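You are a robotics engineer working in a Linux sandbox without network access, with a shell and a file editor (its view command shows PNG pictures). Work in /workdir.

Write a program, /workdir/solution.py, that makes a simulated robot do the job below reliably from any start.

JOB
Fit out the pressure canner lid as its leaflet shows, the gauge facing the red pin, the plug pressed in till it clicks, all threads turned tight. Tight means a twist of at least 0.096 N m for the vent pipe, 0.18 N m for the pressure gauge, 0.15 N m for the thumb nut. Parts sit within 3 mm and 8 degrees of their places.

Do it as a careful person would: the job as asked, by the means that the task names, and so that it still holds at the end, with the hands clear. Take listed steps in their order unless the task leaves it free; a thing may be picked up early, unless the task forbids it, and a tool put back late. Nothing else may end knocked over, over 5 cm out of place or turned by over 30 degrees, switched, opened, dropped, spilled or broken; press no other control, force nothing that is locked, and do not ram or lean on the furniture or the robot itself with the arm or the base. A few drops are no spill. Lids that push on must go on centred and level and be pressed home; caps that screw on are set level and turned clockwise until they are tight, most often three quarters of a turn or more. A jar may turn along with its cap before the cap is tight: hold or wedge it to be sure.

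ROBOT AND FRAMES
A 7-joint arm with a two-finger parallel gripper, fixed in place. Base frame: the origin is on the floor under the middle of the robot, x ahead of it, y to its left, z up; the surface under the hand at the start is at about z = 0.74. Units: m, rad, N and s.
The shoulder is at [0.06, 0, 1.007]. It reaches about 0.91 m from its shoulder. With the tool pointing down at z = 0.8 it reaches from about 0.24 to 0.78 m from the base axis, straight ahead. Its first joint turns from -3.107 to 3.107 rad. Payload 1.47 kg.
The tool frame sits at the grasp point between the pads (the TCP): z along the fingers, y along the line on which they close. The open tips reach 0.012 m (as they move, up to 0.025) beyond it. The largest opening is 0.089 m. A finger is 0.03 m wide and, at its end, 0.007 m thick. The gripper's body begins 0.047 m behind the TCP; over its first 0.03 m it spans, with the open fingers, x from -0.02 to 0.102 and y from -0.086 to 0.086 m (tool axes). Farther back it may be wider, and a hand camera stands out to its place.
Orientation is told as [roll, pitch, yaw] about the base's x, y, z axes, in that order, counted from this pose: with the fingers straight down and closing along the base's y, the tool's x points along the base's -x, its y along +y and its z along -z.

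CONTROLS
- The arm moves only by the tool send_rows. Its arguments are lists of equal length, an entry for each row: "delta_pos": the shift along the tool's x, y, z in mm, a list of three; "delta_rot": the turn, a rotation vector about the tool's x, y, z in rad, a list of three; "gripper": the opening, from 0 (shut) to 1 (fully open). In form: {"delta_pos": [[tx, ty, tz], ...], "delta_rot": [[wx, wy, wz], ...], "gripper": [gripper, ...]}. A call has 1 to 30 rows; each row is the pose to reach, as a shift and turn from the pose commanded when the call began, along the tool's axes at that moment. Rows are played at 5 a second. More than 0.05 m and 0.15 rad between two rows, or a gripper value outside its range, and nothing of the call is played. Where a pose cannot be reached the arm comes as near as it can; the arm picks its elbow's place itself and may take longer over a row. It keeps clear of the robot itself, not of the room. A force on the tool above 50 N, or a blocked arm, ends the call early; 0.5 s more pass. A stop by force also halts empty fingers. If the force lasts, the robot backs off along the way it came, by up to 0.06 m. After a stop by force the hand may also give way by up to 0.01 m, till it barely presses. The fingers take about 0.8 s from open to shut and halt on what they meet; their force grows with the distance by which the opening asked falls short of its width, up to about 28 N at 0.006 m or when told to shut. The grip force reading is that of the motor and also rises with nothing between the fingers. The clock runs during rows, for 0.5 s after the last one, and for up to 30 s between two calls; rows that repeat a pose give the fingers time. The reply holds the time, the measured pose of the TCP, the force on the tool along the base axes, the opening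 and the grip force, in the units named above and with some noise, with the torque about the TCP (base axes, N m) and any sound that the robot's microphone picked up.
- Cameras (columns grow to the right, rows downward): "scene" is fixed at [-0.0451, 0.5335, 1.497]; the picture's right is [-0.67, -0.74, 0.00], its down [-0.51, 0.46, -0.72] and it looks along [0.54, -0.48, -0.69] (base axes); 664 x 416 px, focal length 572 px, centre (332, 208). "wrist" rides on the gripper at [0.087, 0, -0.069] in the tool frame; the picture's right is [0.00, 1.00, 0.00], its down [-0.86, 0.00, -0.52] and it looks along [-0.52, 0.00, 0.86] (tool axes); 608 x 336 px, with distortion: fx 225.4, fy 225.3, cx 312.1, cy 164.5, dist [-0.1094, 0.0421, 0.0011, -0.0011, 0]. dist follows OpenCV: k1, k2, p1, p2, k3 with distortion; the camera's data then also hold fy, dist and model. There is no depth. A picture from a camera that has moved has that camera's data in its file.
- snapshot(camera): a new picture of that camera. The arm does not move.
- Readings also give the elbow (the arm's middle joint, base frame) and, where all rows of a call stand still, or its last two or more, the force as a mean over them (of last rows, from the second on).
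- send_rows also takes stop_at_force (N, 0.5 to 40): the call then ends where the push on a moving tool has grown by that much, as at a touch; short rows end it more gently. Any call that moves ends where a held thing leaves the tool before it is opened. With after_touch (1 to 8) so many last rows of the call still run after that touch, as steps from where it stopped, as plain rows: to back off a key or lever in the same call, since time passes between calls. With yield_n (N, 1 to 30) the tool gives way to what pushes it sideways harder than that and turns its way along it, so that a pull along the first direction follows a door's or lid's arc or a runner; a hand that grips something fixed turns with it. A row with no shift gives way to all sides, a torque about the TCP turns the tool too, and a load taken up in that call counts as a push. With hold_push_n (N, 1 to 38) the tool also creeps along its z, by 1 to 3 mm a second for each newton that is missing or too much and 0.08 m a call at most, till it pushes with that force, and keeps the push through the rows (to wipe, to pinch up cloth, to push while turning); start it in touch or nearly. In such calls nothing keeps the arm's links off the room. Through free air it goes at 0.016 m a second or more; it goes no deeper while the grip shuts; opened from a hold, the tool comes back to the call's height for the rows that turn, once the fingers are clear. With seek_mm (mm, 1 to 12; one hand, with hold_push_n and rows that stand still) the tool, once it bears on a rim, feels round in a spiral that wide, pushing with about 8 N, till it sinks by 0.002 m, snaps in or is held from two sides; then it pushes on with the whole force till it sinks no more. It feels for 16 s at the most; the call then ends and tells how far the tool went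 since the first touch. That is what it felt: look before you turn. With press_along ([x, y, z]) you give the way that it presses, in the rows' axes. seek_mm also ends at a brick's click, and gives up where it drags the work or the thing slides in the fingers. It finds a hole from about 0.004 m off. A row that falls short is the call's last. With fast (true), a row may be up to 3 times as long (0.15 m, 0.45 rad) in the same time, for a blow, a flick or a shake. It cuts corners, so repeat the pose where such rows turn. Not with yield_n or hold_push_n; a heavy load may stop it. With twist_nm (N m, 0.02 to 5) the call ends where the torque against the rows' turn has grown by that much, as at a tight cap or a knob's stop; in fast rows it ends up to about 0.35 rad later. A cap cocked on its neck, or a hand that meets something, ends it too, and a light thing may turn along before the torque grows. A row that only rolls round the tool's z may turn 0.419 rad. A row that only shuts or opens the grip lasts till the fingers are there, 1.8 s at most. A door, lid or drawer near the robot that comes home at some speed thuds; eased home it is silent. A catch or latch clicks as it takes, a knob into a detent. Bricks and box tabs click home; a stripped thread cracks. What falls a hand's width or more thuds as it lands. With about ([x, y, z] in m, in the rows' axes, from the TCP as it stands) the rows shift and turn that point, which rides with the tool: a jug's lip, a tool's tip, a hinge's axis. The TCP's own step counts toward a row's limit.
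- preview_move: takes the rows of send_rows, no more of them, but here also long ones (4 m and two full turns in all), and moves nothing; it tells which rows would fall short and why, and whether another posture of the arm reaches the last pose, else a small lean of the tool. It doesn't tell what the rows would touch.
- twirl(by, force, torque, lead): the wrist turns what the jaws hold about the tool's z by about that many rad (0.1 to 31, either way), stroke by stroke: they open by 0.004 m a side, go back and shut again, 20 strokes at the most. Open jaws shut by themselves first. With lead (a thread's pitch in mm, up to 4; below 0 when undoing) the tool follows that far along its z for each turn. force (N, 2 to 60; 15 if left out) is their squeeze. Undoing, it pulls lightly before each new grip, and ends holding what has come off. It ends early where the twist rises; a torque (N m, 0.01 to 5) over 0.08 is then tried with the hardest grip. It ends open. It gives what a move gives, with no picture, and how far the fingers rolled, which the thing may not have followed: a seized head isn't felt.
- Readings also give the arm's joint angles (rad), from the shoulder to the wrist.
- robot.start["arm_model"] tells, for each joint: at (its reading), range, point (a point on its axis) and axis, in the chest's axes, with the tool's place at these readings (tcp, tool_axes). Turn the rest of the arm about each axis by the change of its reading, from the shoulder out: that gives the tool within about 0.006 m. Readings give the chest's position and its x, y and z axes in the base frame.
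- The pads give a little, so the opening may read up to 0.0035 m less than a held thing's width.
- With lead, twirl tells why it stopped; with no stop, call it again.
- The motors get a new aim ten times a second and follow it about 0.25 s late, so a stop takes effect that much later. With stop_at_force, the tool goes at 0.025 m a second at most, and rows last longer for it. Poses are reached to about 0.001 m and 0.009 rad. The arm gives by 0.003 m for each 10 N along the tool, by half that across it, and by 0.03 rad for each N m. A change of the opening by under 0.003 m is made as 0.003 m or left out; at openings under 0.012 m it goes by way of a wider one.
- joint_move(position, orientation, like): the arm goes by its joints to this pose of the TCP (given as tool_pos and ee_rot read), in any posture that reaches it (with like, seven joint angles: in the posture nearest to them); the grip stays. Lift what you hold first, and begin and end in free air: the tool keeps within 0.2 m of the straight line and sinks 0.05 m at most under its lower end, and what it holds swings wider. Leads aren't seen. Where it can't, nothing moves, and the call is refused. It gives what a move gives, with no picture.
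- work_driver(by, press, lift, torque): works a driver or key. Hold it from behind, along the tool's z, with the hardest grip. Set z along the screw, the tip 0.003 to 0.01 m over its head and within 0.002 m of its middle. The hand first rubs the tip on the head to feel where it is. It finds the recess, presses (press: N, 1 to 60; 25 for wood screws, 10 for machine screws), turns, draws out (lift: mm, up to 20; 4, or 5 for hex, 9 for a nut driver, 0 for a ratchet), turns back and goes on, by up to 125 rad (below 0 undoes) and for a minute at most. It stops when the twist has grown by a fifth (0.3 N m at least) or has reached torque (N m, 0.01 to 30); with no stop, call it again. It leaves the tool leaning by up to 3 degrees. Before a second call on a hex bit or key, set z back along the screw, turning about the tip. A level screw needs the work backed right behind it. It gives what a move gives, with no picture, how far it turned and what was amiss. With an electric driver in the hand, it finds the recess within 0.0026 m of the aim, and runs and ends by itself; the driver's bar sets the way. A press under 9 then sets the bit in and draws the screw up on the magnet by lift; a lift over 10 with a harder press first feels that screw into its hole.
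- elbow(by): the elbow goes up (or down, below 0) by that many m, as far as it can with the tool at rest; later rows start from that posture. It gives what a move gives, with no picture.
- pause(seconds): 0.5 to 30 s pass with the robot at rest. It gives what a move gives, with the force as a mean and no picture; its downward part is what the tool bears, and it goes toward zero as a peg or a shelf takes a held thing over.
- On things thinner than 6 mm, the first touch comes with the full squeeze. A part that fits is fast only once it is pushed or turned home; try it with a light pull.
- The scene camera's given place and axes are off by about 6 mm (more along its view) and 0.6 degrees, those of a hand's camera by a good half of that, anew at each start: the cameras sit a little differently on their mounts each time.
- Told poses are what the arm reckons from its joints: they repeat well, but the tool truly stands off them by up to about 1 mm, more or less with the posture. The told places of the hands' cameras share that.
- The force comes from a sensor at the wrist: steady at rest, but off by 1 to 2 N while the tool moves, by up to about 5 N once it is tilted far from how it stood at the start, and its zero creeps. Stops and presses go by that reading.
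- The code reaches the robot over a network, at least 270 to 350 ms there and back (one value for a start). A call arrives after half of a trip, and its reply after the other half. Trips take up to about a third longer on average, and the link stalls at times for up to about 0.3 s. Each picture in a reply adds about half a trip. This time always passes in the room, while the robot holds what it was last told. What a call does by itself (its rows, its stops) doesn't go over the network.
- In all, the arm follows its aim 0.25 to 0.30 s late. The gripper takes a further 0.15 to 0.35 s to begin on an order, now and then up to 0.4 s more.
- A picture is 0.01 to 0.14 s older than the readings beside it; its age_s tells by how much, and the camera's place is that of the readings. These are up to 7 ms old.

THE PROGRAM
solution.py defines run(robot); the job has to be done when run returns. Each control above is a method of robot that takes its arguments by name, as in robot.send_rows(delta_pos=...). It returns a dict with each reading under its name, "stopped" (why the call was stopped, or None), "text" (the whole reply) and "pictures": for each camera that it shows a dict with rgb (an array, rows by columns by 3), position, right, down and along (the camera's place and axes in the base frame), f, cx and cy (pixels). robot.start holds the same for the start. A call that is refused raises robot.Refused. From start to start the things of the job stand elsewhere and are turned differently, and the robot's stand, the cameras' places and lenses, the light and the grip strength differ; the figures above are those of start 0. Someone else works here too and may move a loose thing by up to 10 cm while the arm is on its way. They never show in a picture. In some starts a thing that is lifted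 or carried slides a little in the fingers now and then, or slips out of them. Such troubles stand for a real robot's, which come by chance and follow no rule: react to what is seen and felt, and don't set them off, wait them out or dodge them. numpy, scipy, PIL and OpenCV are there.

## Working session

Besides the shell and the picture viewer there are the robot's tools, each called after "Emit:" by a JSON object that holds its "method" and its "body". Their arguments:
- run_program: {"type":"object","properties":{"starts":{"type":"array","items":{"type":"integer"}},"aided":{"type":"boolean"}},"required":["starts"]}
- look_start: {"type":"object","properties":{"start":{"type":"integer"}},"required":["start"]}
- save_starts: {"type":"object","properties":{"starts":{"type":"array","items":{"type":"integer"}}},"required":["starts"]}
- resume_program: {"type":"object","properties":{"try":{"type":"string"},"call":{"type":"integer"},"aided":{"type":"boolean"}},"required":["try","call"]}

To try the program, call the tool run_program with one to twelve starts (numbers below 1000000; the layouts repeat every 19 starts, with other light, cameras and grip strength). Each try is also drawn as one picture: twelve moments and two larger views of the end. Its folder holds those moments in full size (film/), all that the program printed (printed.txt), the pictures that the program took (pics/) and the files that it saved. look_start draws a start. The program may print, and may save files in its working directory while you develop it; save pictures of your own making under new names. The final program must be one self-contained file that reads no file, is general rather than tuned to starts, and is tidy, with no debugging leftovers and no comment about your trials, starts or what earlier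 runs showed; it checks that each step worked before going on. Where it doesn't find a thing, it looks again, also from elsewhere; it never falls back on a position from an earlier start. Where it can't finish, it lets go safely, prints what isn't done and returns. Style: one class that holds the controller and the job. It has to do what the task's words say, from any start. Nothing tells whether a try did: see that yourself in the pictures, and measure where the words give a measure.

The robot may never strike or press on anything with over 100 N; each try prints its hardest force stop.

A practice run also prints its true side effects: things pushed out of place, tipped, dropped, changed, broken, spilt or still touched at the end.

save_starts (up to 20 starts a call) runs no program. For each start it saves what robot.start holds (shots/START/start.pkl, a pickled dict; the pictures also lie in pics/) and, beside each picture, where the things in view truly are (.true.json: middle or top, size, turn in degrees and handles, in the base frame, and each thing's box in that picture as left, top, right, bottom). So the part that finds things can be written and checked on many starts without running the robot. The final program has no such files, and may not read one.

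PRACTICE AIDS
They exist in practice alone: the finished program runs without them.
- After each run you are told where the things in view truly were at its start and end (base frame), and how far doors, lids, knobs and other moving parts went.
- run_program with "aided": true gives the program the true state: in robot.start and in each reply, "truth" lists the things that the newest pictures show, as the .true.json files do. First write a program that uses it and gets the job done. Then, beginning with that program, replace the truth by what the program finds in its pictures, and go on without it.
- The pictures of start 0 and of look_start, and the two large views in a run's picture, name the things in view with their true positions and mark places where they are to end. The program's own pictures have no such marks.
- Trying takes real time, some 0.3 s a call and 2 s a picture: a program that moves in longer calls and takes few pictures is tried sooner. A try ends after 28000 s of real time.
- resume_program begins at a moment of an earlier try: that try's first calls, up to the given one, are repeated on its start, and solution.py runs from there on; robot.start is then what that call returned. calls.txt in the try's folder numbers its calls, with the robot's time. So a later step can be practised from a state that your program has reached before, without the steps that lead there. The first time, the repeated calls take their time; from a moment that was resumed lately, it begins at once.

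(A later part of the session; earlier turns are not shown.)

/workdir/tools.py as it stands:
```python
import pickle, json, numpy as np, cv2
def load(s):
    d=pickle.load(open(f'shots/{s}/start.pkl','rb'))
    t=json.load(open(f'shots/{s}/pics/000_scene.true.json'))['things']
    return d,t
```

View /workdir/tmp/b.png

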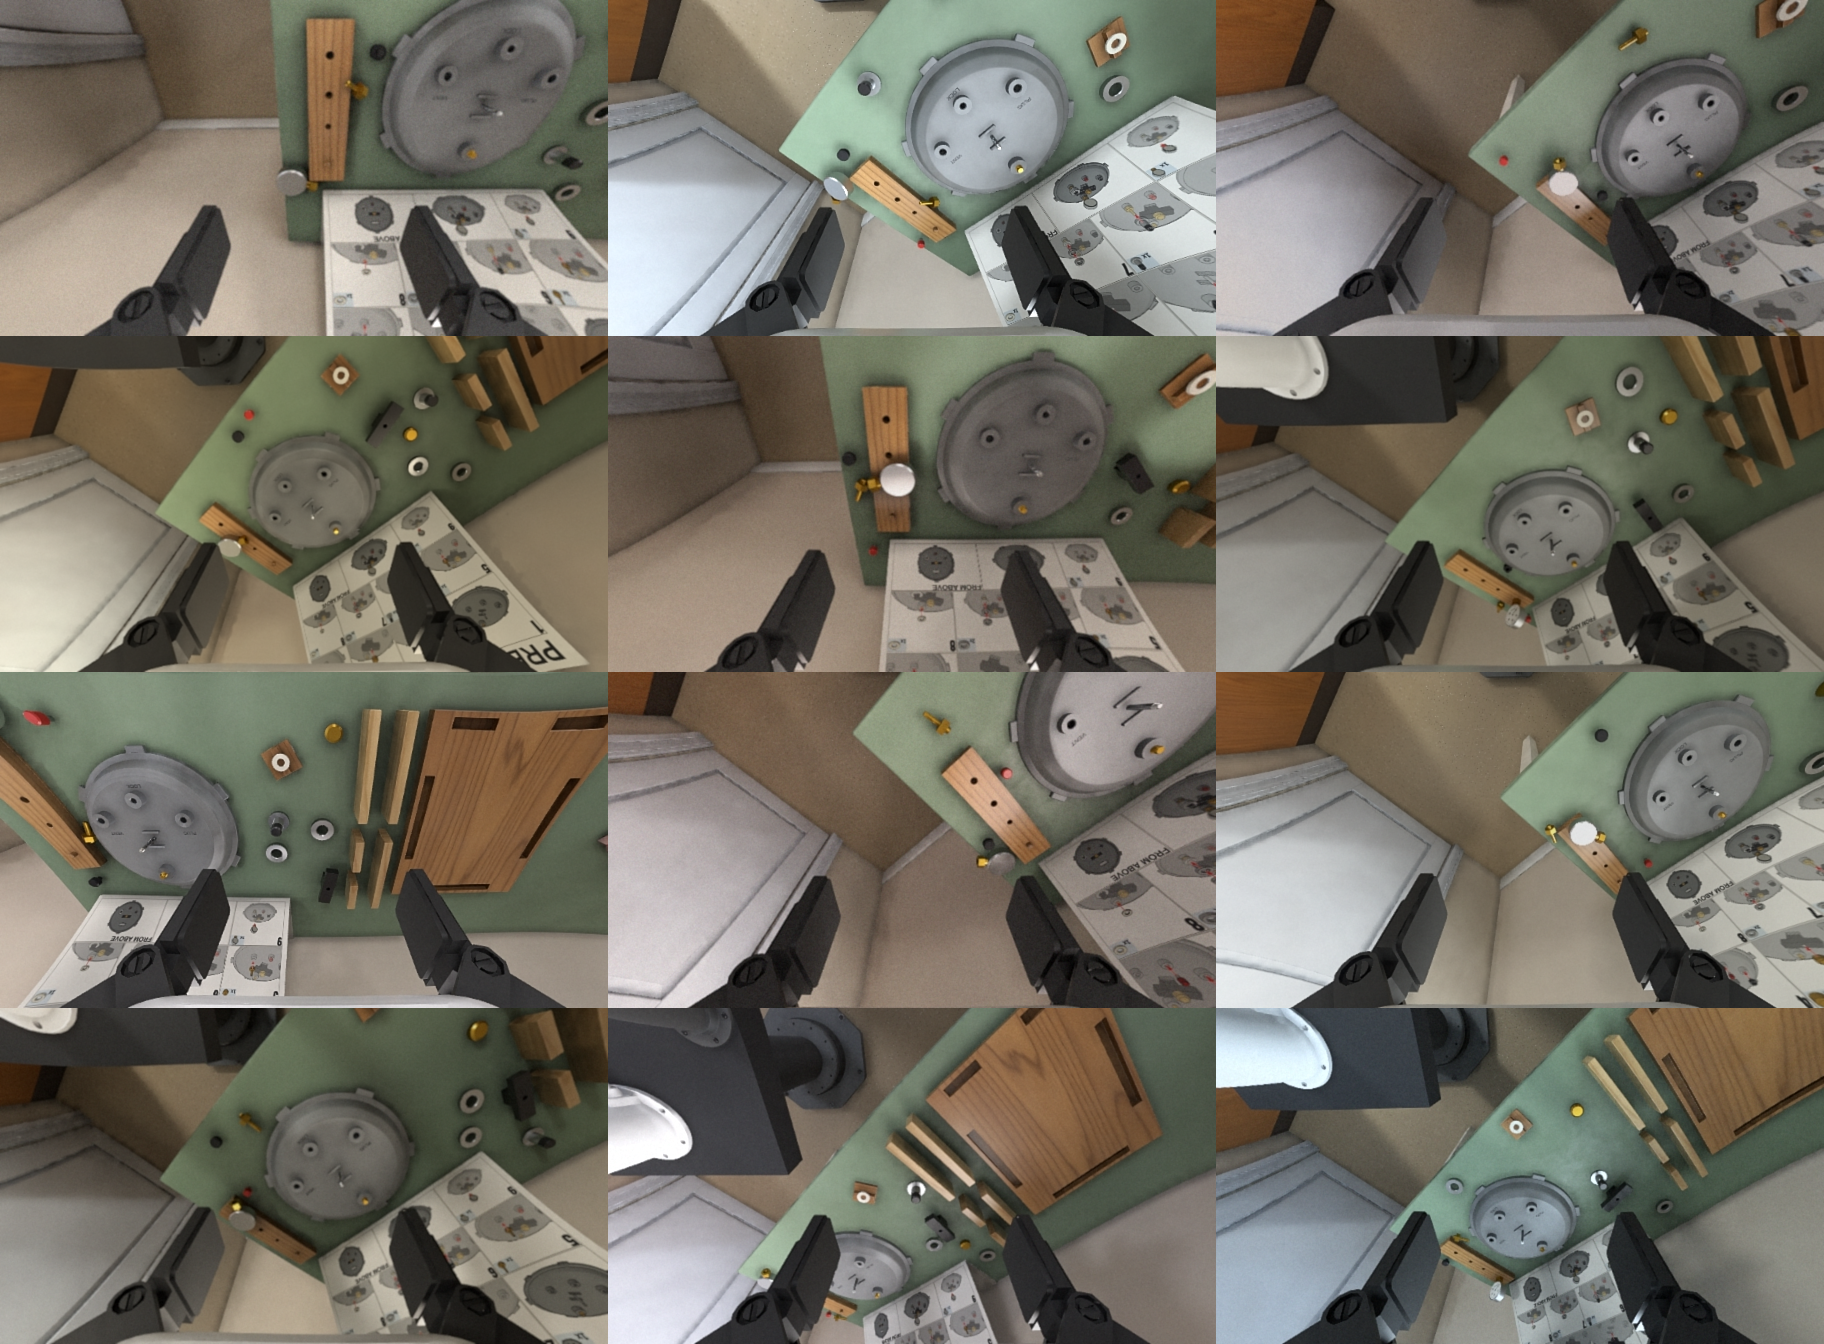

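```bash
cd /workdir; cat > lib0.py <<'EOF'
import numpy as np, cv2, pickle, time
from scipy.spatial.transform import Rotation as Rot
R0=np.diag([-1.,1.,-1.])
def rz(a): return Rot.from_rotvec([0,0,a]).as_matrix()
def ry(a): return Rot.from_rotvec([0,a,0]).as_matrix()
def rx(a): return Rot.from_rotvec([a,0,0]).as_matrix()
def pose_of(r): return np.array(r['tool_pos']), Rot.from_euler('xyz',r['ee_rot']).as_matrix()@R0
def rpy(R): return Rot.from_matrix(R@R0.T).as_euler('xyz').tolist()
class X:
    def __init__(s,robot):
        s.r=robot; s.last=robot.start; s.p,s.R=pose_of(robot.start); s.g=1.0; s.n=0; s.log=[]
    def move(s,p,R=None,g=None,step=0.04,rstep=0.12,hold=0,**kw):
        p=np.array(p,float); R=s.R if R is None else R
        if g is not None: s.g=g
        rv=Rot.from_matrix(s.R.T@R).as_rotvec()
        n=max(1,int(np.ceil(max(np.linalg.norm(p-s.p)/step,np.linalg.norm(rv)/rstep))))
        p0,Ra=s.p.copy(),s.R.copy()
        poses=[(p0+(p-p0)*k/n,Ra@Rot.from_rotvec(rv*k/n).as_matrix()) for k in range(1,n+1)]+[(p,R)]*hold
        while poses:
            ch,poses=poses[:30],poses[30:]
            t=time.time()
            s.last=s.r.send_rows(delta_pos=[(s.R.T@(a-s.p)*1000).tolist() for a,b in ch],delta_rot=[Rot.from_matrix(s.R.T@b).as_rotvec().tolist() for a,b in ch],gripper=[s.g]*len(ch),**kw)
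            s.p,s.R=ch[-1]
            mp,mR=pose_of(s.last)
            if s.last['stopped']:
                print('STOP',s.last['stopped']); s.p,s.R=mp,mR; break
        return s.last
    def jm(s,p,R,**kw):
        s.last=s.r.joint_move(position=list(map(float,p)),orientation=rpy(R),**kw); s.p,s.R=np.array(p,float),R
        return s.last
    def snap(s,tag='',cam='wrist'):
        r=s.r.snapshot(camera=cam)
        d=dict(r); d['pictures']={k:dict(v) for k,v in r['pictures'].items()}
        pickle.dump(d,open(f'snap_{s.n:03d}_{tag}.pkl','wb')); s.n+=1
        return r
EOF
cat > body.py <<'EOF'
def run(robot):
    x=X(robot)
    print(robot.start.keys())
    print(robot.start['truth'])
    r=x.move([0.45,0.01,1.0])
    print(r.keys(), r['text'], type(r['pictures']), list(r['pictures']))
    r=x.snap('a'); print(r.keys(), r['text'])
    # leaflet
    for y in (0.11,-0.09):
        for p,t in (([0.66,y,0.99],0.5),([0.62,y,0.88],0.35)):
            r=x.move(p,ry(-t)@R0); print(r['text'])
            x.snap('leaf')
    x.move([0.45,0.01,0.95],R0)
    for p in ([0.47,0.01,0.90],[0.47,0.01,0.84],[0.52,0.01,0.84]):
        x.move(p,R0); x.snap('lid')
    x.move([0.45,0.01,0.95],R0)
EOF
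cat lib0.py body.py > solution.py
```

```text
(no output)
```

Emit:
{"method": "run_program", "body": {"starts": [0], "aided": true}}

```text
start 0: the program ran to its end; ended at 24 s after 18 calls; force stops 0; side effects: none; picture: runs/003_start0/film.png
truly, at the start (base frame, m): lid handle middle [0.329, 0.197, 0.756], turned -102.0 degrees; lock pin middle [0.296, -0.23, 0.751], turned -100.0 degrees; regulator weight middle [0.576, 0.197, 0.76], turned -35.0 degrees; weight ring middle [0.502, 0.216, 0.744], turned 10.0 degrees; weight ring middle [0.656, 0.266, 0.744], turned 141.0 degrees; gauge washer middle [0.387, 0.179, 0.756], turned -93.0 degrees; thumb nut middle [0.361, 0.275, 0.746], turned -141.0 degrees; safety plug middle [0.426, -0.135, 0.749], turned -38.0 degrees; vent pipe middle [0.471, -0.161, 0.756], turned -34.0 degrees; pressure gauge middle [0.628, -0.246, 0.75], turned -14.0 degrees; fittings board middle [0.505, -0.197, 0.753], turned -89.0 degrees; pressure canner lid middle [0.485, 0.01, 0.776], turned -90.0 degrees; canner lid leaflet middle [0.724, 0.01, 0.883], turned -90.0 degrees
truly, at the end (base frame, m): lid handle middle [0.329, 0.197, 0.756], turned -102.0 degrees; regulator weight middle [0.576, 0.197, 0.76], turned -35.0 degrees; weight ring middle [0.502, 0.216, 0.744], turned 10.0 degrees; weight ring middle [0.656, 0.266, 0.744], turned 141.0 degrees; gauge washer middle [0.387, 0.179, 0.756], turned -93.0 degrees; thumb nut middle [0.361, 0.275, 0.746], turned -141.0 degrees; safety plug middle [0.426, -0.135, 0.749], turned -38.0 degrees; vent pipe middle [0.471, -0.161, 0.756], turned -34.0 degrees; pressure gauge middle [0.628, -0.246, 0.75], turned -14.0 degrees; pressure canner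 lid middle [0.485, 0.01, 0.776], turned -90.0 degrees; washer rest middle [0.387, 0.179, 0.747], turned -93.0 degrees; canner lid leaflet middle [0.724, 0.01, 0.883], turned -90.0 degrees; fittings board middle [0.505, -0.197, 0.753], turned -89.0 degrees; short rail middle [0.517, 0.34, 0.762], turned -90.0 degrees; long rail middle [0.38, 0.34, 0.762], turned -90.0 degrees; short rail middle [0.608, 0.34, 0.762], turned -90.0 degrees
0, 'foot_top_z': [0.74, 1.027]}]
dict_keys(['stopped', 'text', 'time', 'tool_pos', 'ee_rot', 'wrist_force', 'moment', 'grip_width', 'gripper_force', 'joint angles', 'elbow', "joints allow a turn about the tool's z of", 'chest position', 'chest axes', 'truth', 'pictures']) time: 1.9
tool_pos: [0.4499, 0.0099, 0.9994]
ee_rot: [-0.002, 0.0, -0.002]
wrist_force: [0.0, 0.0, -0.2]
moment: [0.0, 0.02, 0.0]
grip_width: 0.0888
gripper_force: 0.1
joint angles: [-0.401, -0.311, 0.382, 2.239, 0.122, 1.194, 3.063]
elbow: [0.028, 0.0351, 1.3011]
joints allow a turn about the tool's z of: [0.0, -6.283]
chest position: [-0.0001, 0.0001, 1.0071]
chest axes: [[1.0, 0.0, 0.0], [0.0, 1.0, 0.0], [0.0, 0.0, 1.0]] <class 'dict'> []
dict_keys(['stopped', 'text', 'taken', 'truth', 'pictures']) taken
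time: 4.8
tool_pos: [0.6599, 0.1097, 0.9894]
ee_rot: [0.002, -0.499, 0.0]
wrist_force: [0.2, -0.3, -0.1]
moment: [0.05, 0.07, 0.03]
grip_width: 0.0888
gripper_force: 0.1
joint angles: [-1.74, -0.518, 1.798, 1.944, 0.698, 0.648, 2.883]
elbow: [0.137, 0.1449, 1.256]
joints allow a turn about the tool's z of: [0.349, -6.283]
chest position: [-0.0001, 0.0001, 1.0071]
chest axes: [[1.0, 0.0, 0.0], [0.0, 1.0, 0.0], [0.0, 0.0, 1.0]]
time: 7.1
tool_pos: [0.6198, 0.1097, 0.8801]
ee_rot: [0.0, -0.349, 0.0]
wrist_force: [-0.1, 0.0, 0.4]
moment: [0.01, 0.02, 0.0]
grip_width: 0.0888
gripper_force: 0.1
joint angles: [-1.806, -0.623, 1.932, 2.065, 0.876, 0.637, 2.77]
elbow: [0.1511, 0.17, 1.2341]
joints allow a turn about the tool's z of: [0.349, -6.283]
chest position: [-0.0001, 0.0001, 1.0071]
chest axes: [[1.0, 0.0, 0.0], [0.0, 1.0, 0.0], [0.0, 0.0, 1.0]]
time: 10.6
tool_pos: [0.6604, -0.0886, 0.9894]
ee_rot: [0.004, -0.5, 0.0]
wrist_force: [0.4, -0.1, 0.5]
moment: [0.01, 0.1, 0.02]
grip_width: 0.0888
gripper_force: 0.0
joint angles: [-2.142, -0.438, 1.845, 1.944, 0.831, 0.705, 2.426]
elbow: [0.1769, 0.088, 1.266]
joints allow a turn about the tool's z of: [0.698, -5.76]
chest position: [-0.0001, 0.0001, 1.0071]
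chest axes: [[1.0, 0.0, 0.0], [0.0, 1.0, 0.0], [0.0, 0.0, 1.0]]
time: 13.4
tool_pos: [0.6206, -0.0898, 0.8805]
ee_rot: [-0.002, -0.353, 0.004]
wrist_force: [0.0, 0.0, 0.6]
moment: [0.0, 0.04, -0.01]
grip_width: 0.0888
gripper_force: 0.1
joint angles: [-2.25, -0.524, 2.007, 2.073, 0.92, 0.649, 2.334]
elbow: [0.2009, 0.099, 1.25]
joints allow a turn about the tool's z of: [0.873, -5.76]
chest position: [-0.0001, 0.0001, 1.0071]
chest axes: [[1.0, 0.0, 0.0], [0.0, 1.0, 0.0], [0.0, 0.0, 1.0]]
```

```bash
cd /workdir; ls -R runs/003_start0 | head -60; cat runs/003_start0/calls.txt; python3 -c "
import cv2,glob,numpy as np
fs=sorted(glob.glob('runs/003_start0/pics/*wrist.png'))
print(fs)
ims=[cv2.resize(cv2.imread(f)[::-1,::-1],None,fx=1.6,fy=1.6,interpolation=cv2.INTER_CUBIC) for f in fs[-8:]]
cv2.imwrite('tmp/b.png',np.vstack([np.hstack(ims[i*2:i*2+2]) for i in range(4)]))
"
```

```text
runs/003_start0:
calls.txt
film
film.png
pics
printed.txt
snap_000_a.pkl
snap_001_leaf.pkl
snap_002_leaf.pkl
snap_003_leaf.pkl
snap_004_leaf.pkl
snap_005_lid.pkl
snap_006_lid.pkl
snap_007_lid.pkl
solution.py

runs/003_start0/film:
00_0s.png
01_0s.png
02_5s.png
03_5s.png
04_11s.png
05_11s.png
06_16s.png
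07_16s.png
08_22s.png
09_22s.png
10_24s.png
11_24s.png

runs/003_start0/pics:
000_scene.json
000_scene.png
000_wrist.json
000_wrist.png
002_wrist.json
002_wrist.png
004_wrist.json
004_wrist.png
007_wrist.json
007_wrist.png
010_wrist.json
010_wrist.png
012_wrist.json
012_wrist.png
016_wrist.json
016_wrist.png
018_wrist.json
018_wrist.png
021_wrist.json
021_wrist.png
1 1.9 s send_rows
2 2.3 s snapshot
3 4.8 s send_rows
4 5.3 s snapshot
5 7.1 s send_rows
6 7.5 s snapshot
7 10.6 s send_rows
8 10.9 s snapshot
9 13.4 s send_rows
10 13.8 s snapshot
11 16.0 s send_rows
12 18.1 s send_rows
13 18.5 s snapshot
14 19.9 s send_rows
15 20.3 s snapshot
16 21.7 s send_rows
17 22.1 s snapshot
18 24.0 s send_rows
['runs/003_start0/pics/000_wrist.png', 'runs/003_start0/pics/002_wrist.png', 'runs/003_start0/pics/004_wrist.png', 'runs/003_start0/pics/007_wrist.png', 'runs/003_start0/pics/010_wrist.png', 'runs/003_start0/pics/012_wrist.png', 'runs/003_start0/pics/016_wrist.png', 'runs/003_start0/pics/018_wrist.png', 'runs/003_start0/pics/021_wrist.png']
```

View /workdir/tmp/b.png

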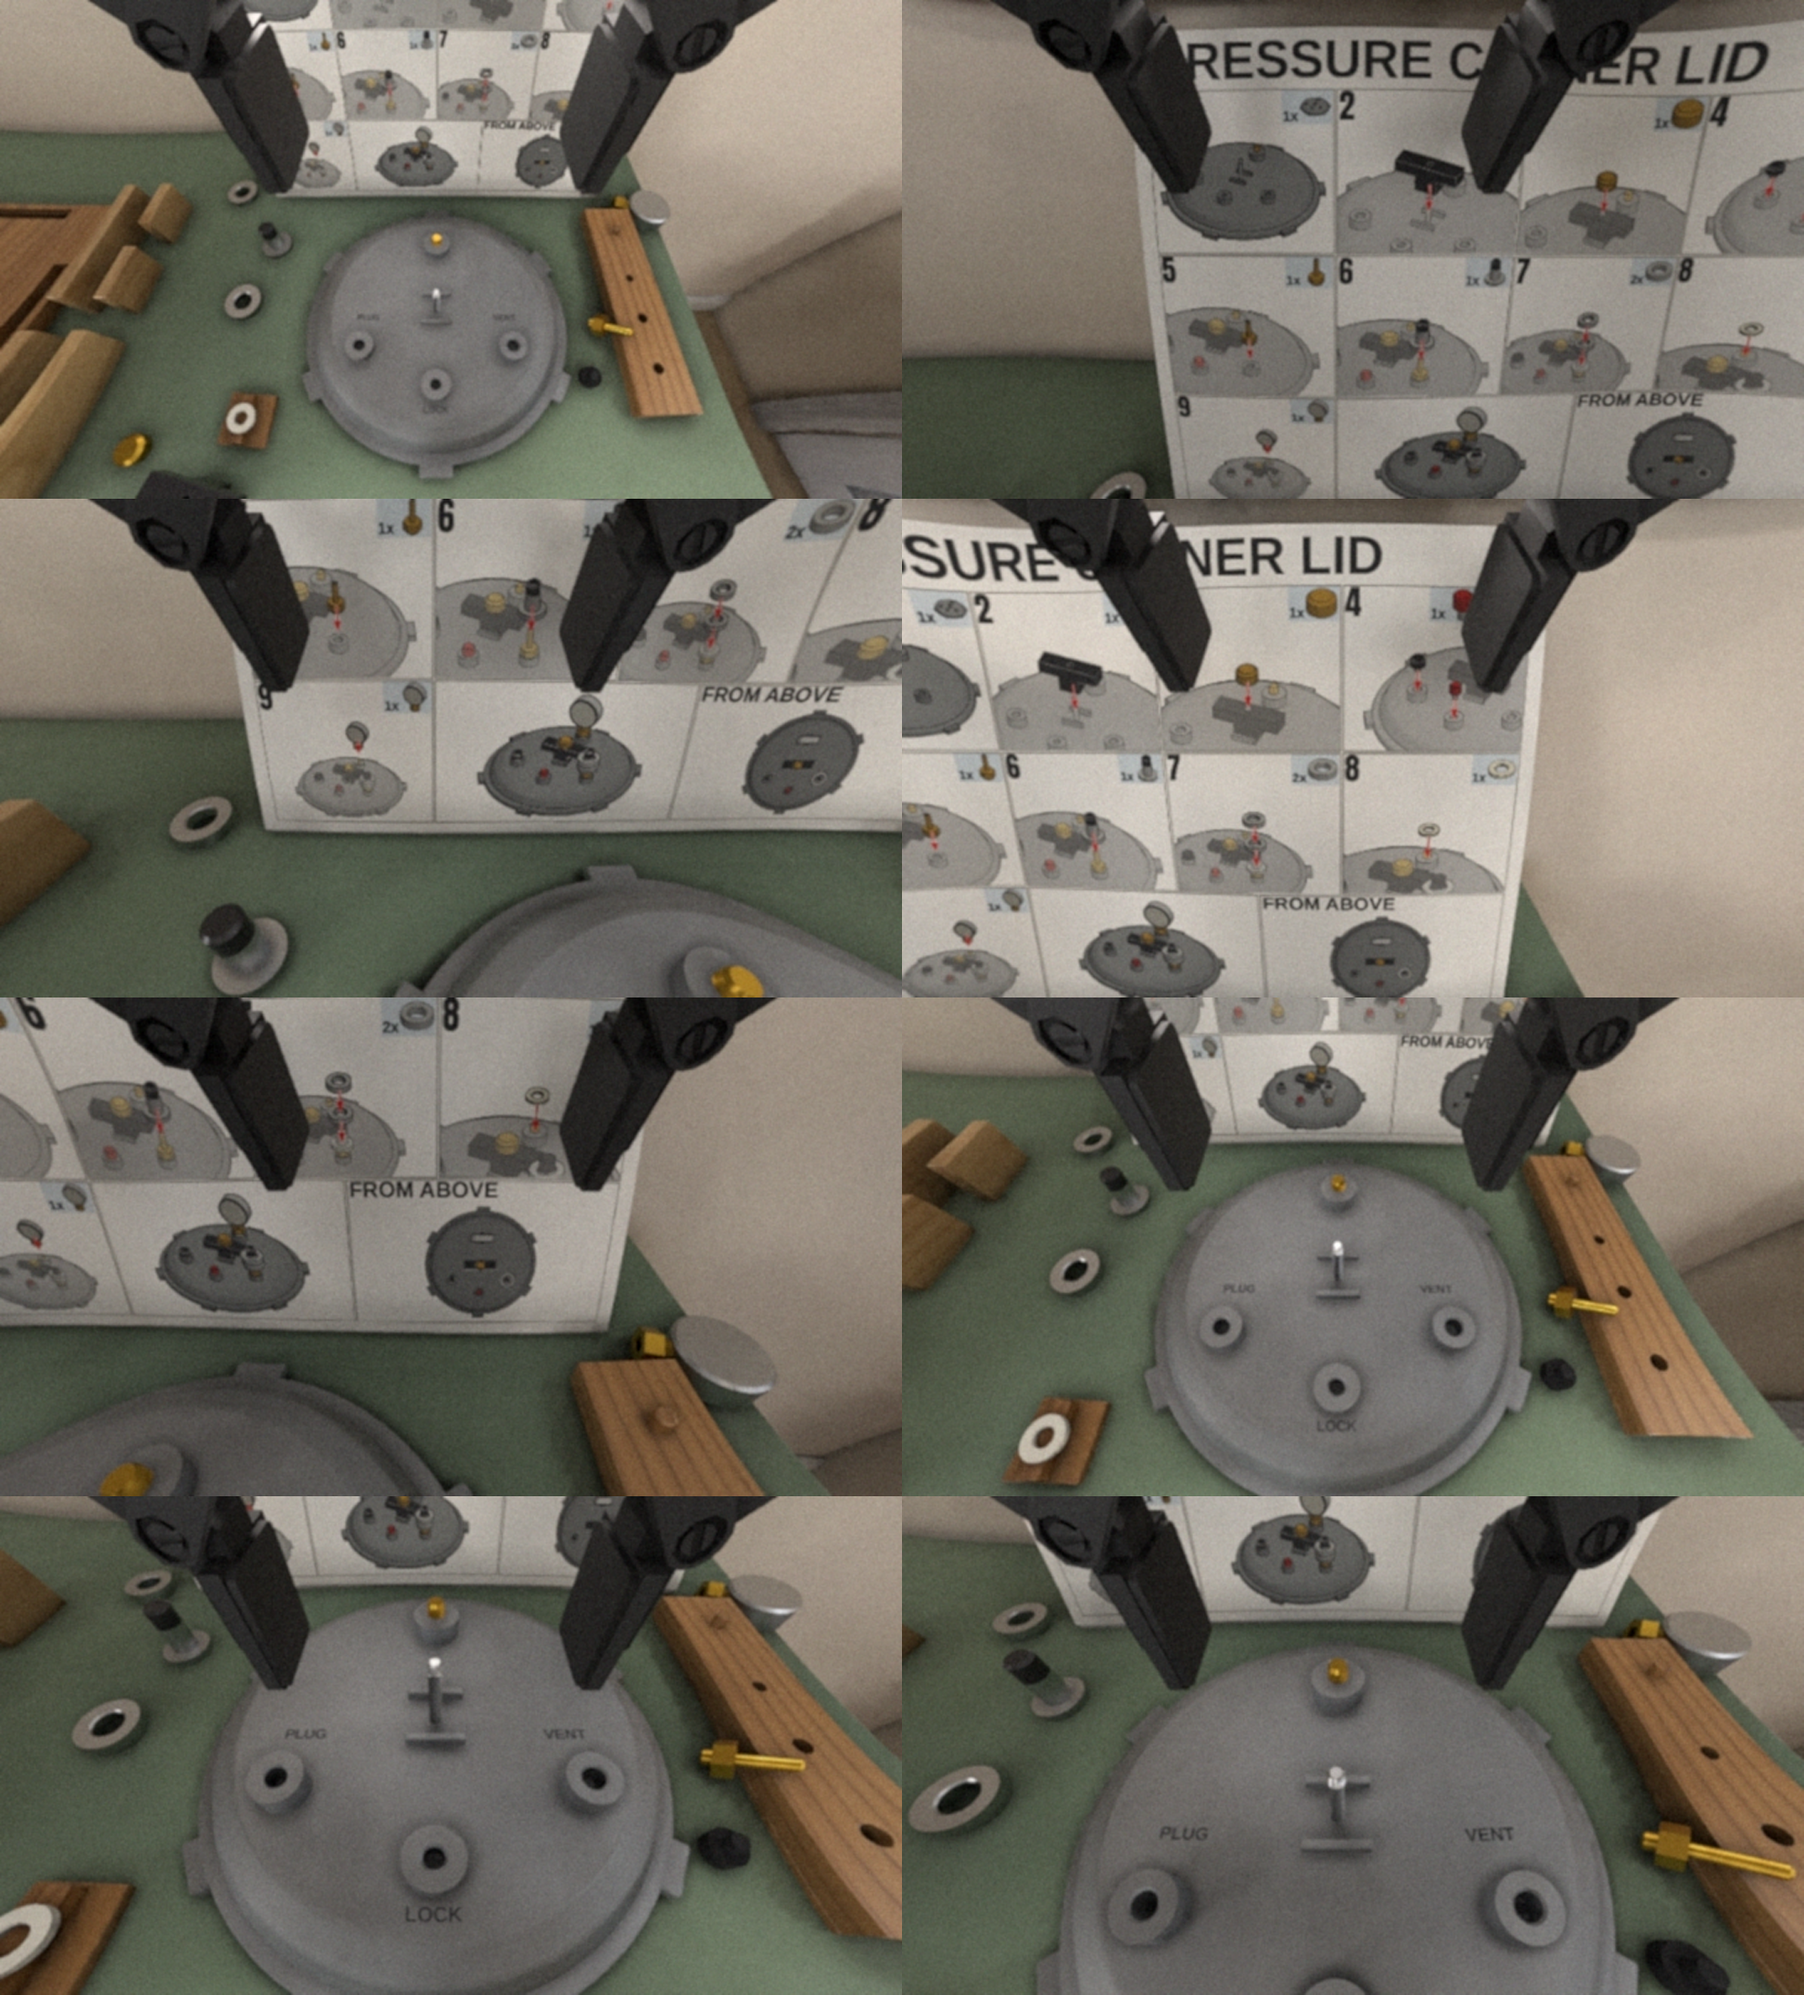

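View /workdir/runs/003_start0/film.png

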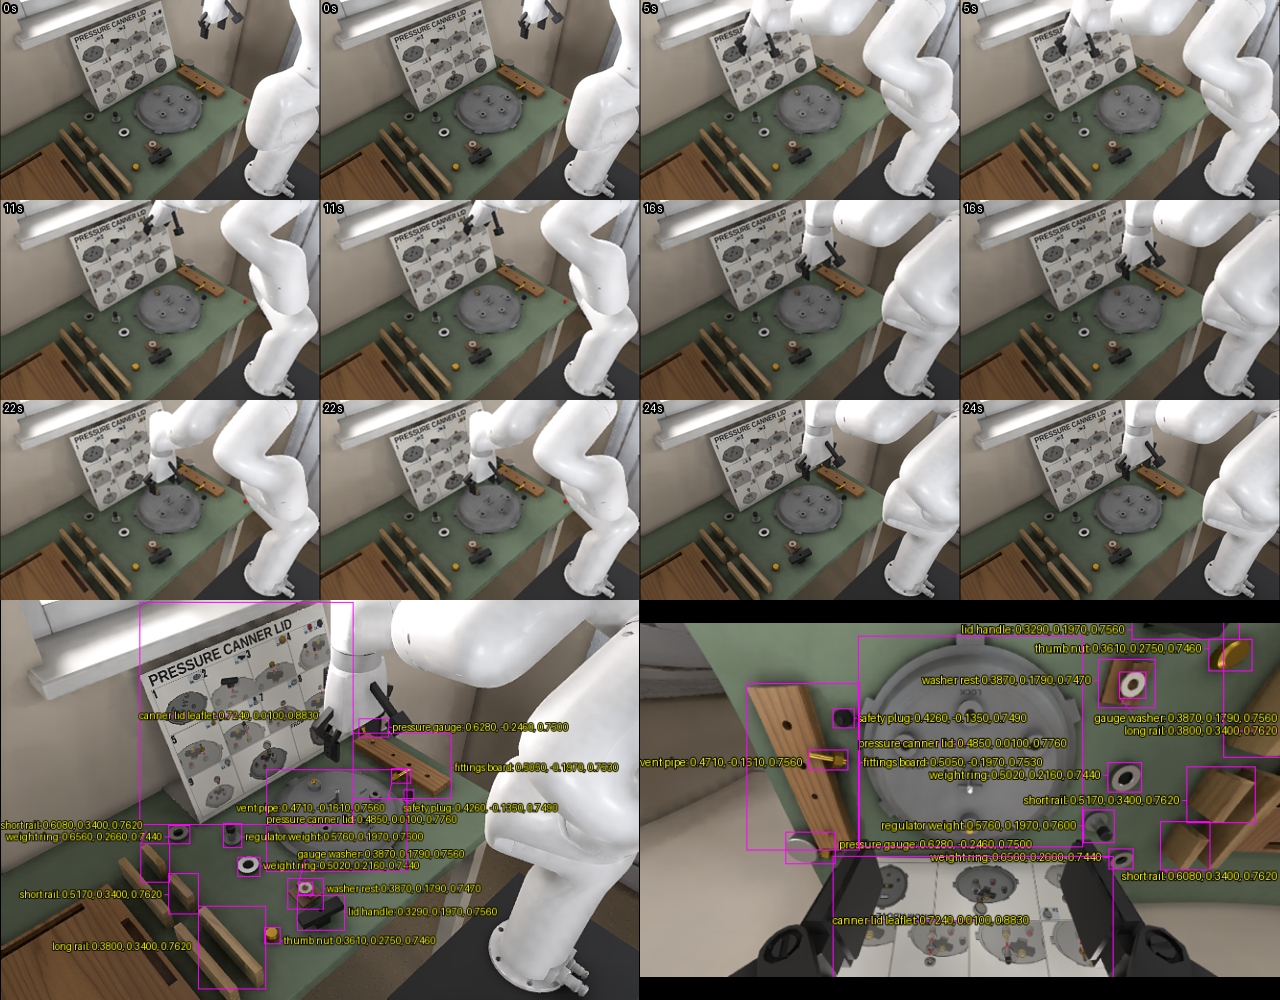

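```bash
cd /workdir; cat >> lib0.py <<'EOF'
class Arm:
    def __init__(s,start):
        m=start['arm_model']; s.at=np.array(m['at']); s.rng=np.array(m['range'])
        c=np.array(start['chest position']); s.pt=np.array(m['point'])+c; s.ax=np.array(m['axis']); s.ax/=np.linalg.norm(s.ax,axis=1)[:,None]
        s.tcp=np.array(m['tcp'])+c; s.Rt=np.array(m['tool_axes']).T
    def fk(s,q):
        R=np.eye(3); t=np.zeros(3); P=[];A=[]
        for i in range(7):
            P.append(R@s.pt[i]+t); A.append(R@s.ax[i])
            Ri=cv2.Rodrigues(s.ax[i]*(q[i]-s.at[i]))[0]
            t=t+R@(s.pt[i]-Ri@s.pt[i]); R=R@Ri
        return R@s.tcp+t,R@s.Rt,np.array(P),np.array(A)
    def ik(s,p,R,q=None):
        az=np.arctan2(p[1],p[0]-0.06)
        if q is None:
            yaw=np.arctan2(R[1,0],R[0,0]); q=np.array([az,0,0,1.9,0,1.2,np.clip((az-yaw+np.pi)%(2*np.pi)-np.pi,-2.8,2.8)])
        q=np.array(q,float); q0=q.copy(); q0[2]=0
        for it in range(100):
            a,B,P,A=s.fk(q)
            e=np.r_[p-a,0.3*cv2.Rodrigues(R@B.T)[0].ravel()]
            J=np.vstack([np.cross(A,a-P).T,0.3*A.T])
            Ji=J.T@np.linalg.inv(J@J.T+1e-4*np.eye(6))
            n=np.zeros(7); n[2]=-0.3*q[2]; n+=-1.0*(np.maximum(q-(s.rng[:,1]-0.35),0)+np.minimum(q-(s.rng[:,0]+0.35),0))
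            d=Ji@e+(np.eye(7)-Ji@J)@n*(it<80)
            d*=min(1,0.4/np.abs(d).max())
            q=np.clip(q+d,s.rng[:,0]+0.03,s.rng[:,1]-0.03)
        return q,np.linalg.norm(e)
def tool(camdir,tilt=0.):
    """camdir: azimuth of the tool's x; tilt>0 raises the camera"""
    return rz(camdir+np.pi)@ry(tilt)@R0
def things(r): return {t['name']+('2' if t['name']=='weight ring' and any(u['name']=='weight ring' for u in r['truth'][:i]) else ''):t for i,t in enumerate(r['truth'])}
EOF
cat > body.py <<'EOF'
def run(robot):
    x=X(robot); arm=Arm(robot.start); T=things(robot.start)
    def go(p,R):
        p=np.array(p,float)
        x.move([x.p[0],x.p[1],max(x.p[2],0.92)])
        up=np.array([p[0],p[1],0.92]); q,e=arm.ik(up,R)
        try: r=x.jm(up,R,like=q.tolist())
        except robot.Refused as ex: print('refused',ex); return False
        print(np.round(q,2),round(e,4),r['joint angles'],r['tool_pos'],r['ee_rot'],r['time'])
        x.move(p,R,stop_at_force=None) if False else x.move(p,R,hold=1); return True
    views={'lid handle':(-100,-10),'lock pin':(-90,30),'regulator weight':(-150,150),'weight ring':(-150,),'gauge washer':(-150,-60),'thumb nut':(150,),'safety plug':(-90,-150),'vent pipe':(-140,-60),'pressure gauge':(-100,-150)}
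    for n,ds in views.items():
        c=np.array(T[n]['centre'])
        for d in ds:
            d=np.radians(d); R=tool(d,-0.45)
            cam=c+np.array([np.cos(d)*0.055,np.sin(d)*0.055,0.07])
            p=cam-R@np.array([0.087,0,-0.069])
            if p[2]<0.815: p[2]=0.815
            if go(p,R): x.snap(n.replace(' ','_'))
    x.move([x.p[0],x.p[1],0.95])
EOF
cat lib0.py body.py > solution.py; python3 -c "
from lib0 import *
print(tool(0,0.5)); print(tool(np.pi,0))"
```

```text
[[ 8.77582562e-01 -1.22464680e-16  4.79425539e-01]
 [-1.07472868e-16 -1.00000000e+00 -5.87126951e-17]
 [ 4.79425539e-01  0.00000000e+00 -8.77582562e-01]]
[[-1.0000000e+00  2.4492936e-16  0.0000000e+00]
 [ 2.4492936e-16  1.0000000e+00  0.0000000e+00]
 [ 0.0000000e+00  0.0000000e+00 -1.0000000e+00]]
```

```bash
cd /workdir; sed -i "s/'pressure gauge':(-100,-150)/'pressure gauge':(-150,130)/" body.py; cat lib0.py body.py > solution.py
```

```text
(no output)
```

Emit:
{"method": "run_program", "body": {"starts": [0], "aided": true}}

```text
start 0: the program ran to its end; ended at 118 s after 65 calls; force stops 0; side effects: none; picture: runs/004_start0/film.png
truly, at the start (base frame, m): lid handle middle [0.329, 0.197, 0.756], turned -102.0 degrees; lock pin middle [0.296, -0.23, 0.751], turned -100.0 degrees; regulator weight middle [0.576, 0.197, 0.76], turned -35.0 degrees; weight ring middle [0.502, 0.216, 0.744], turned 10.0 degrees; weight ring middle [0.656, 0.266, 0.744], turned 141.0 degrees; gauge washer middle [0.387, 0.179, 0.756], turned -93.0 degrees; thumb nut middle [0.361, 0.275, 0.746], turned -141.0 degrees; safety plug middle [0.426, -0.135, 0.749], turned -38.0 degrees; vent pipe middle [0.471, -0.161, 0.756], turned -34.0 degrees; pressure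 gauge middle [0.628, -0.246, 0.75], turned -14.0 degrees; fittings board middle [0.505, -0.197, 0.753], turned -89.0 degrees; pressure canner lid middle [0.485, 0.01, 0.776], turned -90.0 degrees; canner lid leaflet middle [0.724, 0.01, 0.883], turned -90.0 degrees
truly, at the end (base frame, m): lid handle middle [0.329, 0.197, 0.756], turned -102.0 degrees; regulator weight middle [0.576, 0.197, 0.76], turned -35.0 degrees; weight ring middle [0.502, 0.216, 0.744], turned 10.0 degrees; weight ring middle [0.656, 0.266, 0.744], turned 141.0 degrees; gauge washer middle [0.387, 0.179, 0.756], turned -93.0 degrees; thumb nut middle [0.361, 0.275, 0.746], turned -141.0 degrees; safety plug middle [0.426, -0.135, 0.749], turned -38.0 degrees; vent pipe middle [0.471, -0.161, 0.756], turned -34.0 degrees; pressure gauge middle [0.628, -0.246, 0.75], turned -14.0 degrees; fittings board middle [0.505, -0.197, 0.753], turned -89.0 degrees; canner lid leaflet middle [0.724, 0.01, 0.883], turned -90.0 degrees; pressure canner lid middle [0.485, 0.01, 0.776], turned -90.0 degrees
56  0.61  1.94] 0.0 [0.583, -0.463, 0.037, 2.733, 0.579, 0.621, 1.936] [0.3379, 0.2501, 0.9204] [0.002, -0.447, 1.391] 3.1
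[ 0.54 -0.25 -0.    2.44  0.3   1.32  0.59] 0.0 [0.548, -0.255, -0.005, 2.44, 0.3, 1.314, 0.592] [0.276, 0.2067, 0.9201] [-0.002, -0.45, 2.964] 9.5
[-0.86 -0.26 -0.    2.45  0.3   1.32  0.58] 0.0 [-0.862, -0.267, 0.0, 2.45, 0.297, 1.319, 0.583] [0.2957, -0.1768, 0.92] [0.0, -0.448, 1.567] 16.1
[-0.66 -0.33  0.    2.54 -0.46  1.16 -0.95] 0.0 [-0.651, -0.337, -0.012, 2.539, -0.457, 1.157, -0.955] [0.2496, -0.2568, 0.9197] [0.0, -0.447, -2.616] 22.6
[ 0.49  0.25 -0.12  2.04  0.23  0.42  2.8 ] 0.0 [0.487, 0.248, -0.12, 2.042, 0.225, 0.419, 2.806] [0.6222, 0.2231, 0.92] [-0.002, -0.447, 0.527] 31.7
[ 0.39  0.27 -0.    1.94 -0.55  0.72 -1.85] 0.0 [0.332, 0.271, 0.059, 1.939, -0.564, 0.728, -1.843] [0.6222, 0.1702, 0.9201] [0.002, -0.447, -0.523] 41.8
[ 0.58  0.07 -0.12  2.28  0.1   0.34  2.99] 0.0 [0.642, 0.068, -0.182, 2.285, 0.113, 0.342, 2.985] [0.5481, 0.2423, 0.92] [0.0, -0.451, 0.522] 52.2
[ 0.18 -0.34  0.36  2.69  0.33  0.34  2.88] 0.0 [0.162, -0.342, 0.38, 2.69, 0.344, 0.335, 2.873] [0.433, 0.2058, 0.9195] [0.0, -0.452, 0.52] 58.0
[ 0.41 -0.22 -0.    2.45  0.53  1.03  1.15] 0.0 [0.435, -0.222, -0.024, 2.452, 0.524, 1.028, 1.155] [0.3606, 0.2251, 0.9201] [-0.002, -0.452, 2.094] 64.9
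[ 0.8  -0.15  0.    2.4  -0.59  0.86 -1.43] 0.0 [0.777, -0.147, 0.023, 2.405, -0.585, 0.857, -1.438] [0.4073, 0.2484, 0.9197] [-0.004, -0.448, -0.518] 72.7
[-0.45 -0.12 -0.    2.32  0.44  1.18  0.9 ] 0.0 [-0.339, -0.115, -0.105, 2.325, 0.426, 1.173, 0.918] [0.4256, -0.0818, 0.9197] [0.005, -0.448, 1.567] 80.3
[-0.37 -0.24 -0.    2.54  0.6   0.64  1.79] 0.0 [-0.368, -0.241, -0.005, 2.538, 0.595, 0.641, 1.801] [0.4719, -0.1083, 0.9197] [0.0, -0.447, 0.52] 86.2
[-0.41 -0.06 -0.    2.33  0.6   0.75  1.61] 0.0 [-0.34, -0.054, -0.073, 2.327, 0.606, 0.754, 1.604] [0.5118, -0.1274, 0.92] [0.0, -0.454, 0.7] 91.3
[-0.44  0.11 -0.    2.03  0.26  1.38  0.51] 0.0 [-0.415, 0.112, -0.023, 2.035, 0.264, 1.377, 0.511] [0.4445, -0.1148, 0.9197] [-0.004, -0.45, 2.091] 97.4
[-0.44  0.49  0.    1.62  0.51  0.83  1.87] 0.0 [-0.415, 0.483, -0.031, 1.627, 0.527, 0.834, 1.855] [0.674, -0.219, 0.9198] [0.0, -0.452, 0.525] 103.7
solution.py:60: RuntimeWarning: divide by zero encountered in scalar divide
  d*=min(1,0.4/np.abs(d).max())
[-0.4   0.46 -0.    1.71 -0.36  0.59 -2.41] 0.0 [-0.428, 0.457, 0.024, 1.71, -0.37, 0.6, -2.41] [0.6629, -0.2872, 0.9203] [0.0, -0.447, -0.871] 113.7
```

```bash
cd /workdir; cat >> tools.py <<'EOF'
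import glob
def proj(pic,P):
    P=np.atleast_2d(P)-pic['position']; z=P@pic['along']; x=P@pic['right']/z; y=P@pic['down']/z
    if 'dist' in pic:
        k1,k2,p1,p2,k3=pic['dist']; r2=x*x+y*y; f=1+k1*r2+k2*r2*r2
        x,y=x*f+2*p1*x*y+p2*(r2+2*x*x), y*f+p1*(r2+2*y*y)+2*p2*x*y
    return np.c_[pic['cx']+pic['f']*x,pic['cy']+pic.get('fy',pic['f'])*y]
def virt(pic,c,half=0.04,n=440,up=(0,0,1),grid=True,gain=1.0):
    """perspective view aimed at c, with a 5 mm tick scale at c's depth"""
    c=np.array(c,float); a=c-pic['position']; a/=np.linalg.norm(a); r=np.cross(a,up); r/=np.linalg.norm(r); d=np.cross(a,r)
    g=(np.arange(n)-(n-1)/2)/n*2*half
    P=c+g[None,:,None]*r+g[:,None,None]*d
    uv=proj(pic,P.reshape(-1,3)).reshape(n,n,2).astype(np.float32)
    im=cv2.remap(np.ascontiguousarray(pic['rgb'][...,::-1]),uv[...,0],uv[...,1],cv2.INTER_CUBIC)
    if gain!=1: im=(255*(im/255.)**(1/gain)).astype(np.uint8)
    if grid:
        for k in np.arange(-0.1,0.1,0.005):
            i=int(round(k/2/half*n+(n-1)/2)); L=10 if round(k*1000)%10==0 else 5
            cv2.line(im,(i,0),(i,L),(255,255,0)); cv2.line(im,(0,i),(L,i),(255,255,0))
        cv2.putText(im,'el %.0f d %.0f'%(np.degrees(np.arcsin(-a[2])),1000*np.linalg.norm(c-pic['position'])),(15,n-8),0,0.5,(255,255,0))
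    return im
def sheet(ims,cols,name='tmp/b.png'):
    h=max(i.shape[0] for i in ims); w=max(i.shape[1] for i in ims)
    ims=[cv2.copyMakeBorder(i if i.ndim==3 else cv2.cvtColor(i,cv2.COLOR_GRAY2BGR),0,h-i.shape[0],0,w-i.shape[1],0) for i in ims]
    ims+= [ims[0]*0]*(-len(ims)%cols)
    cv2.imwrite(name,np.vstack([np.hstack(ims[i:i+cols]) for i in range(0,len(ims),cols)]))
def pk(f): return pickle.load(open(f,'rb'))
EOF
python3 -c "
from tools import *
ims=[]
for f in sorted(glob.glob('runs/004_start0/snap*')):
    d=pk(f); n=f.split('/')[-1][9:-4].replace('_',' ')
    t=[t for t in load(0)[1] if t['name']==n][0]
    ims.append(virt(d['pictures']['wrist'],t['centre'],half=0.045 if n in('lid handle','pressure gauge') else 0.025,n=400,gain=1.6))
sheet(ims,4)
"
```

```text
(no output)
```

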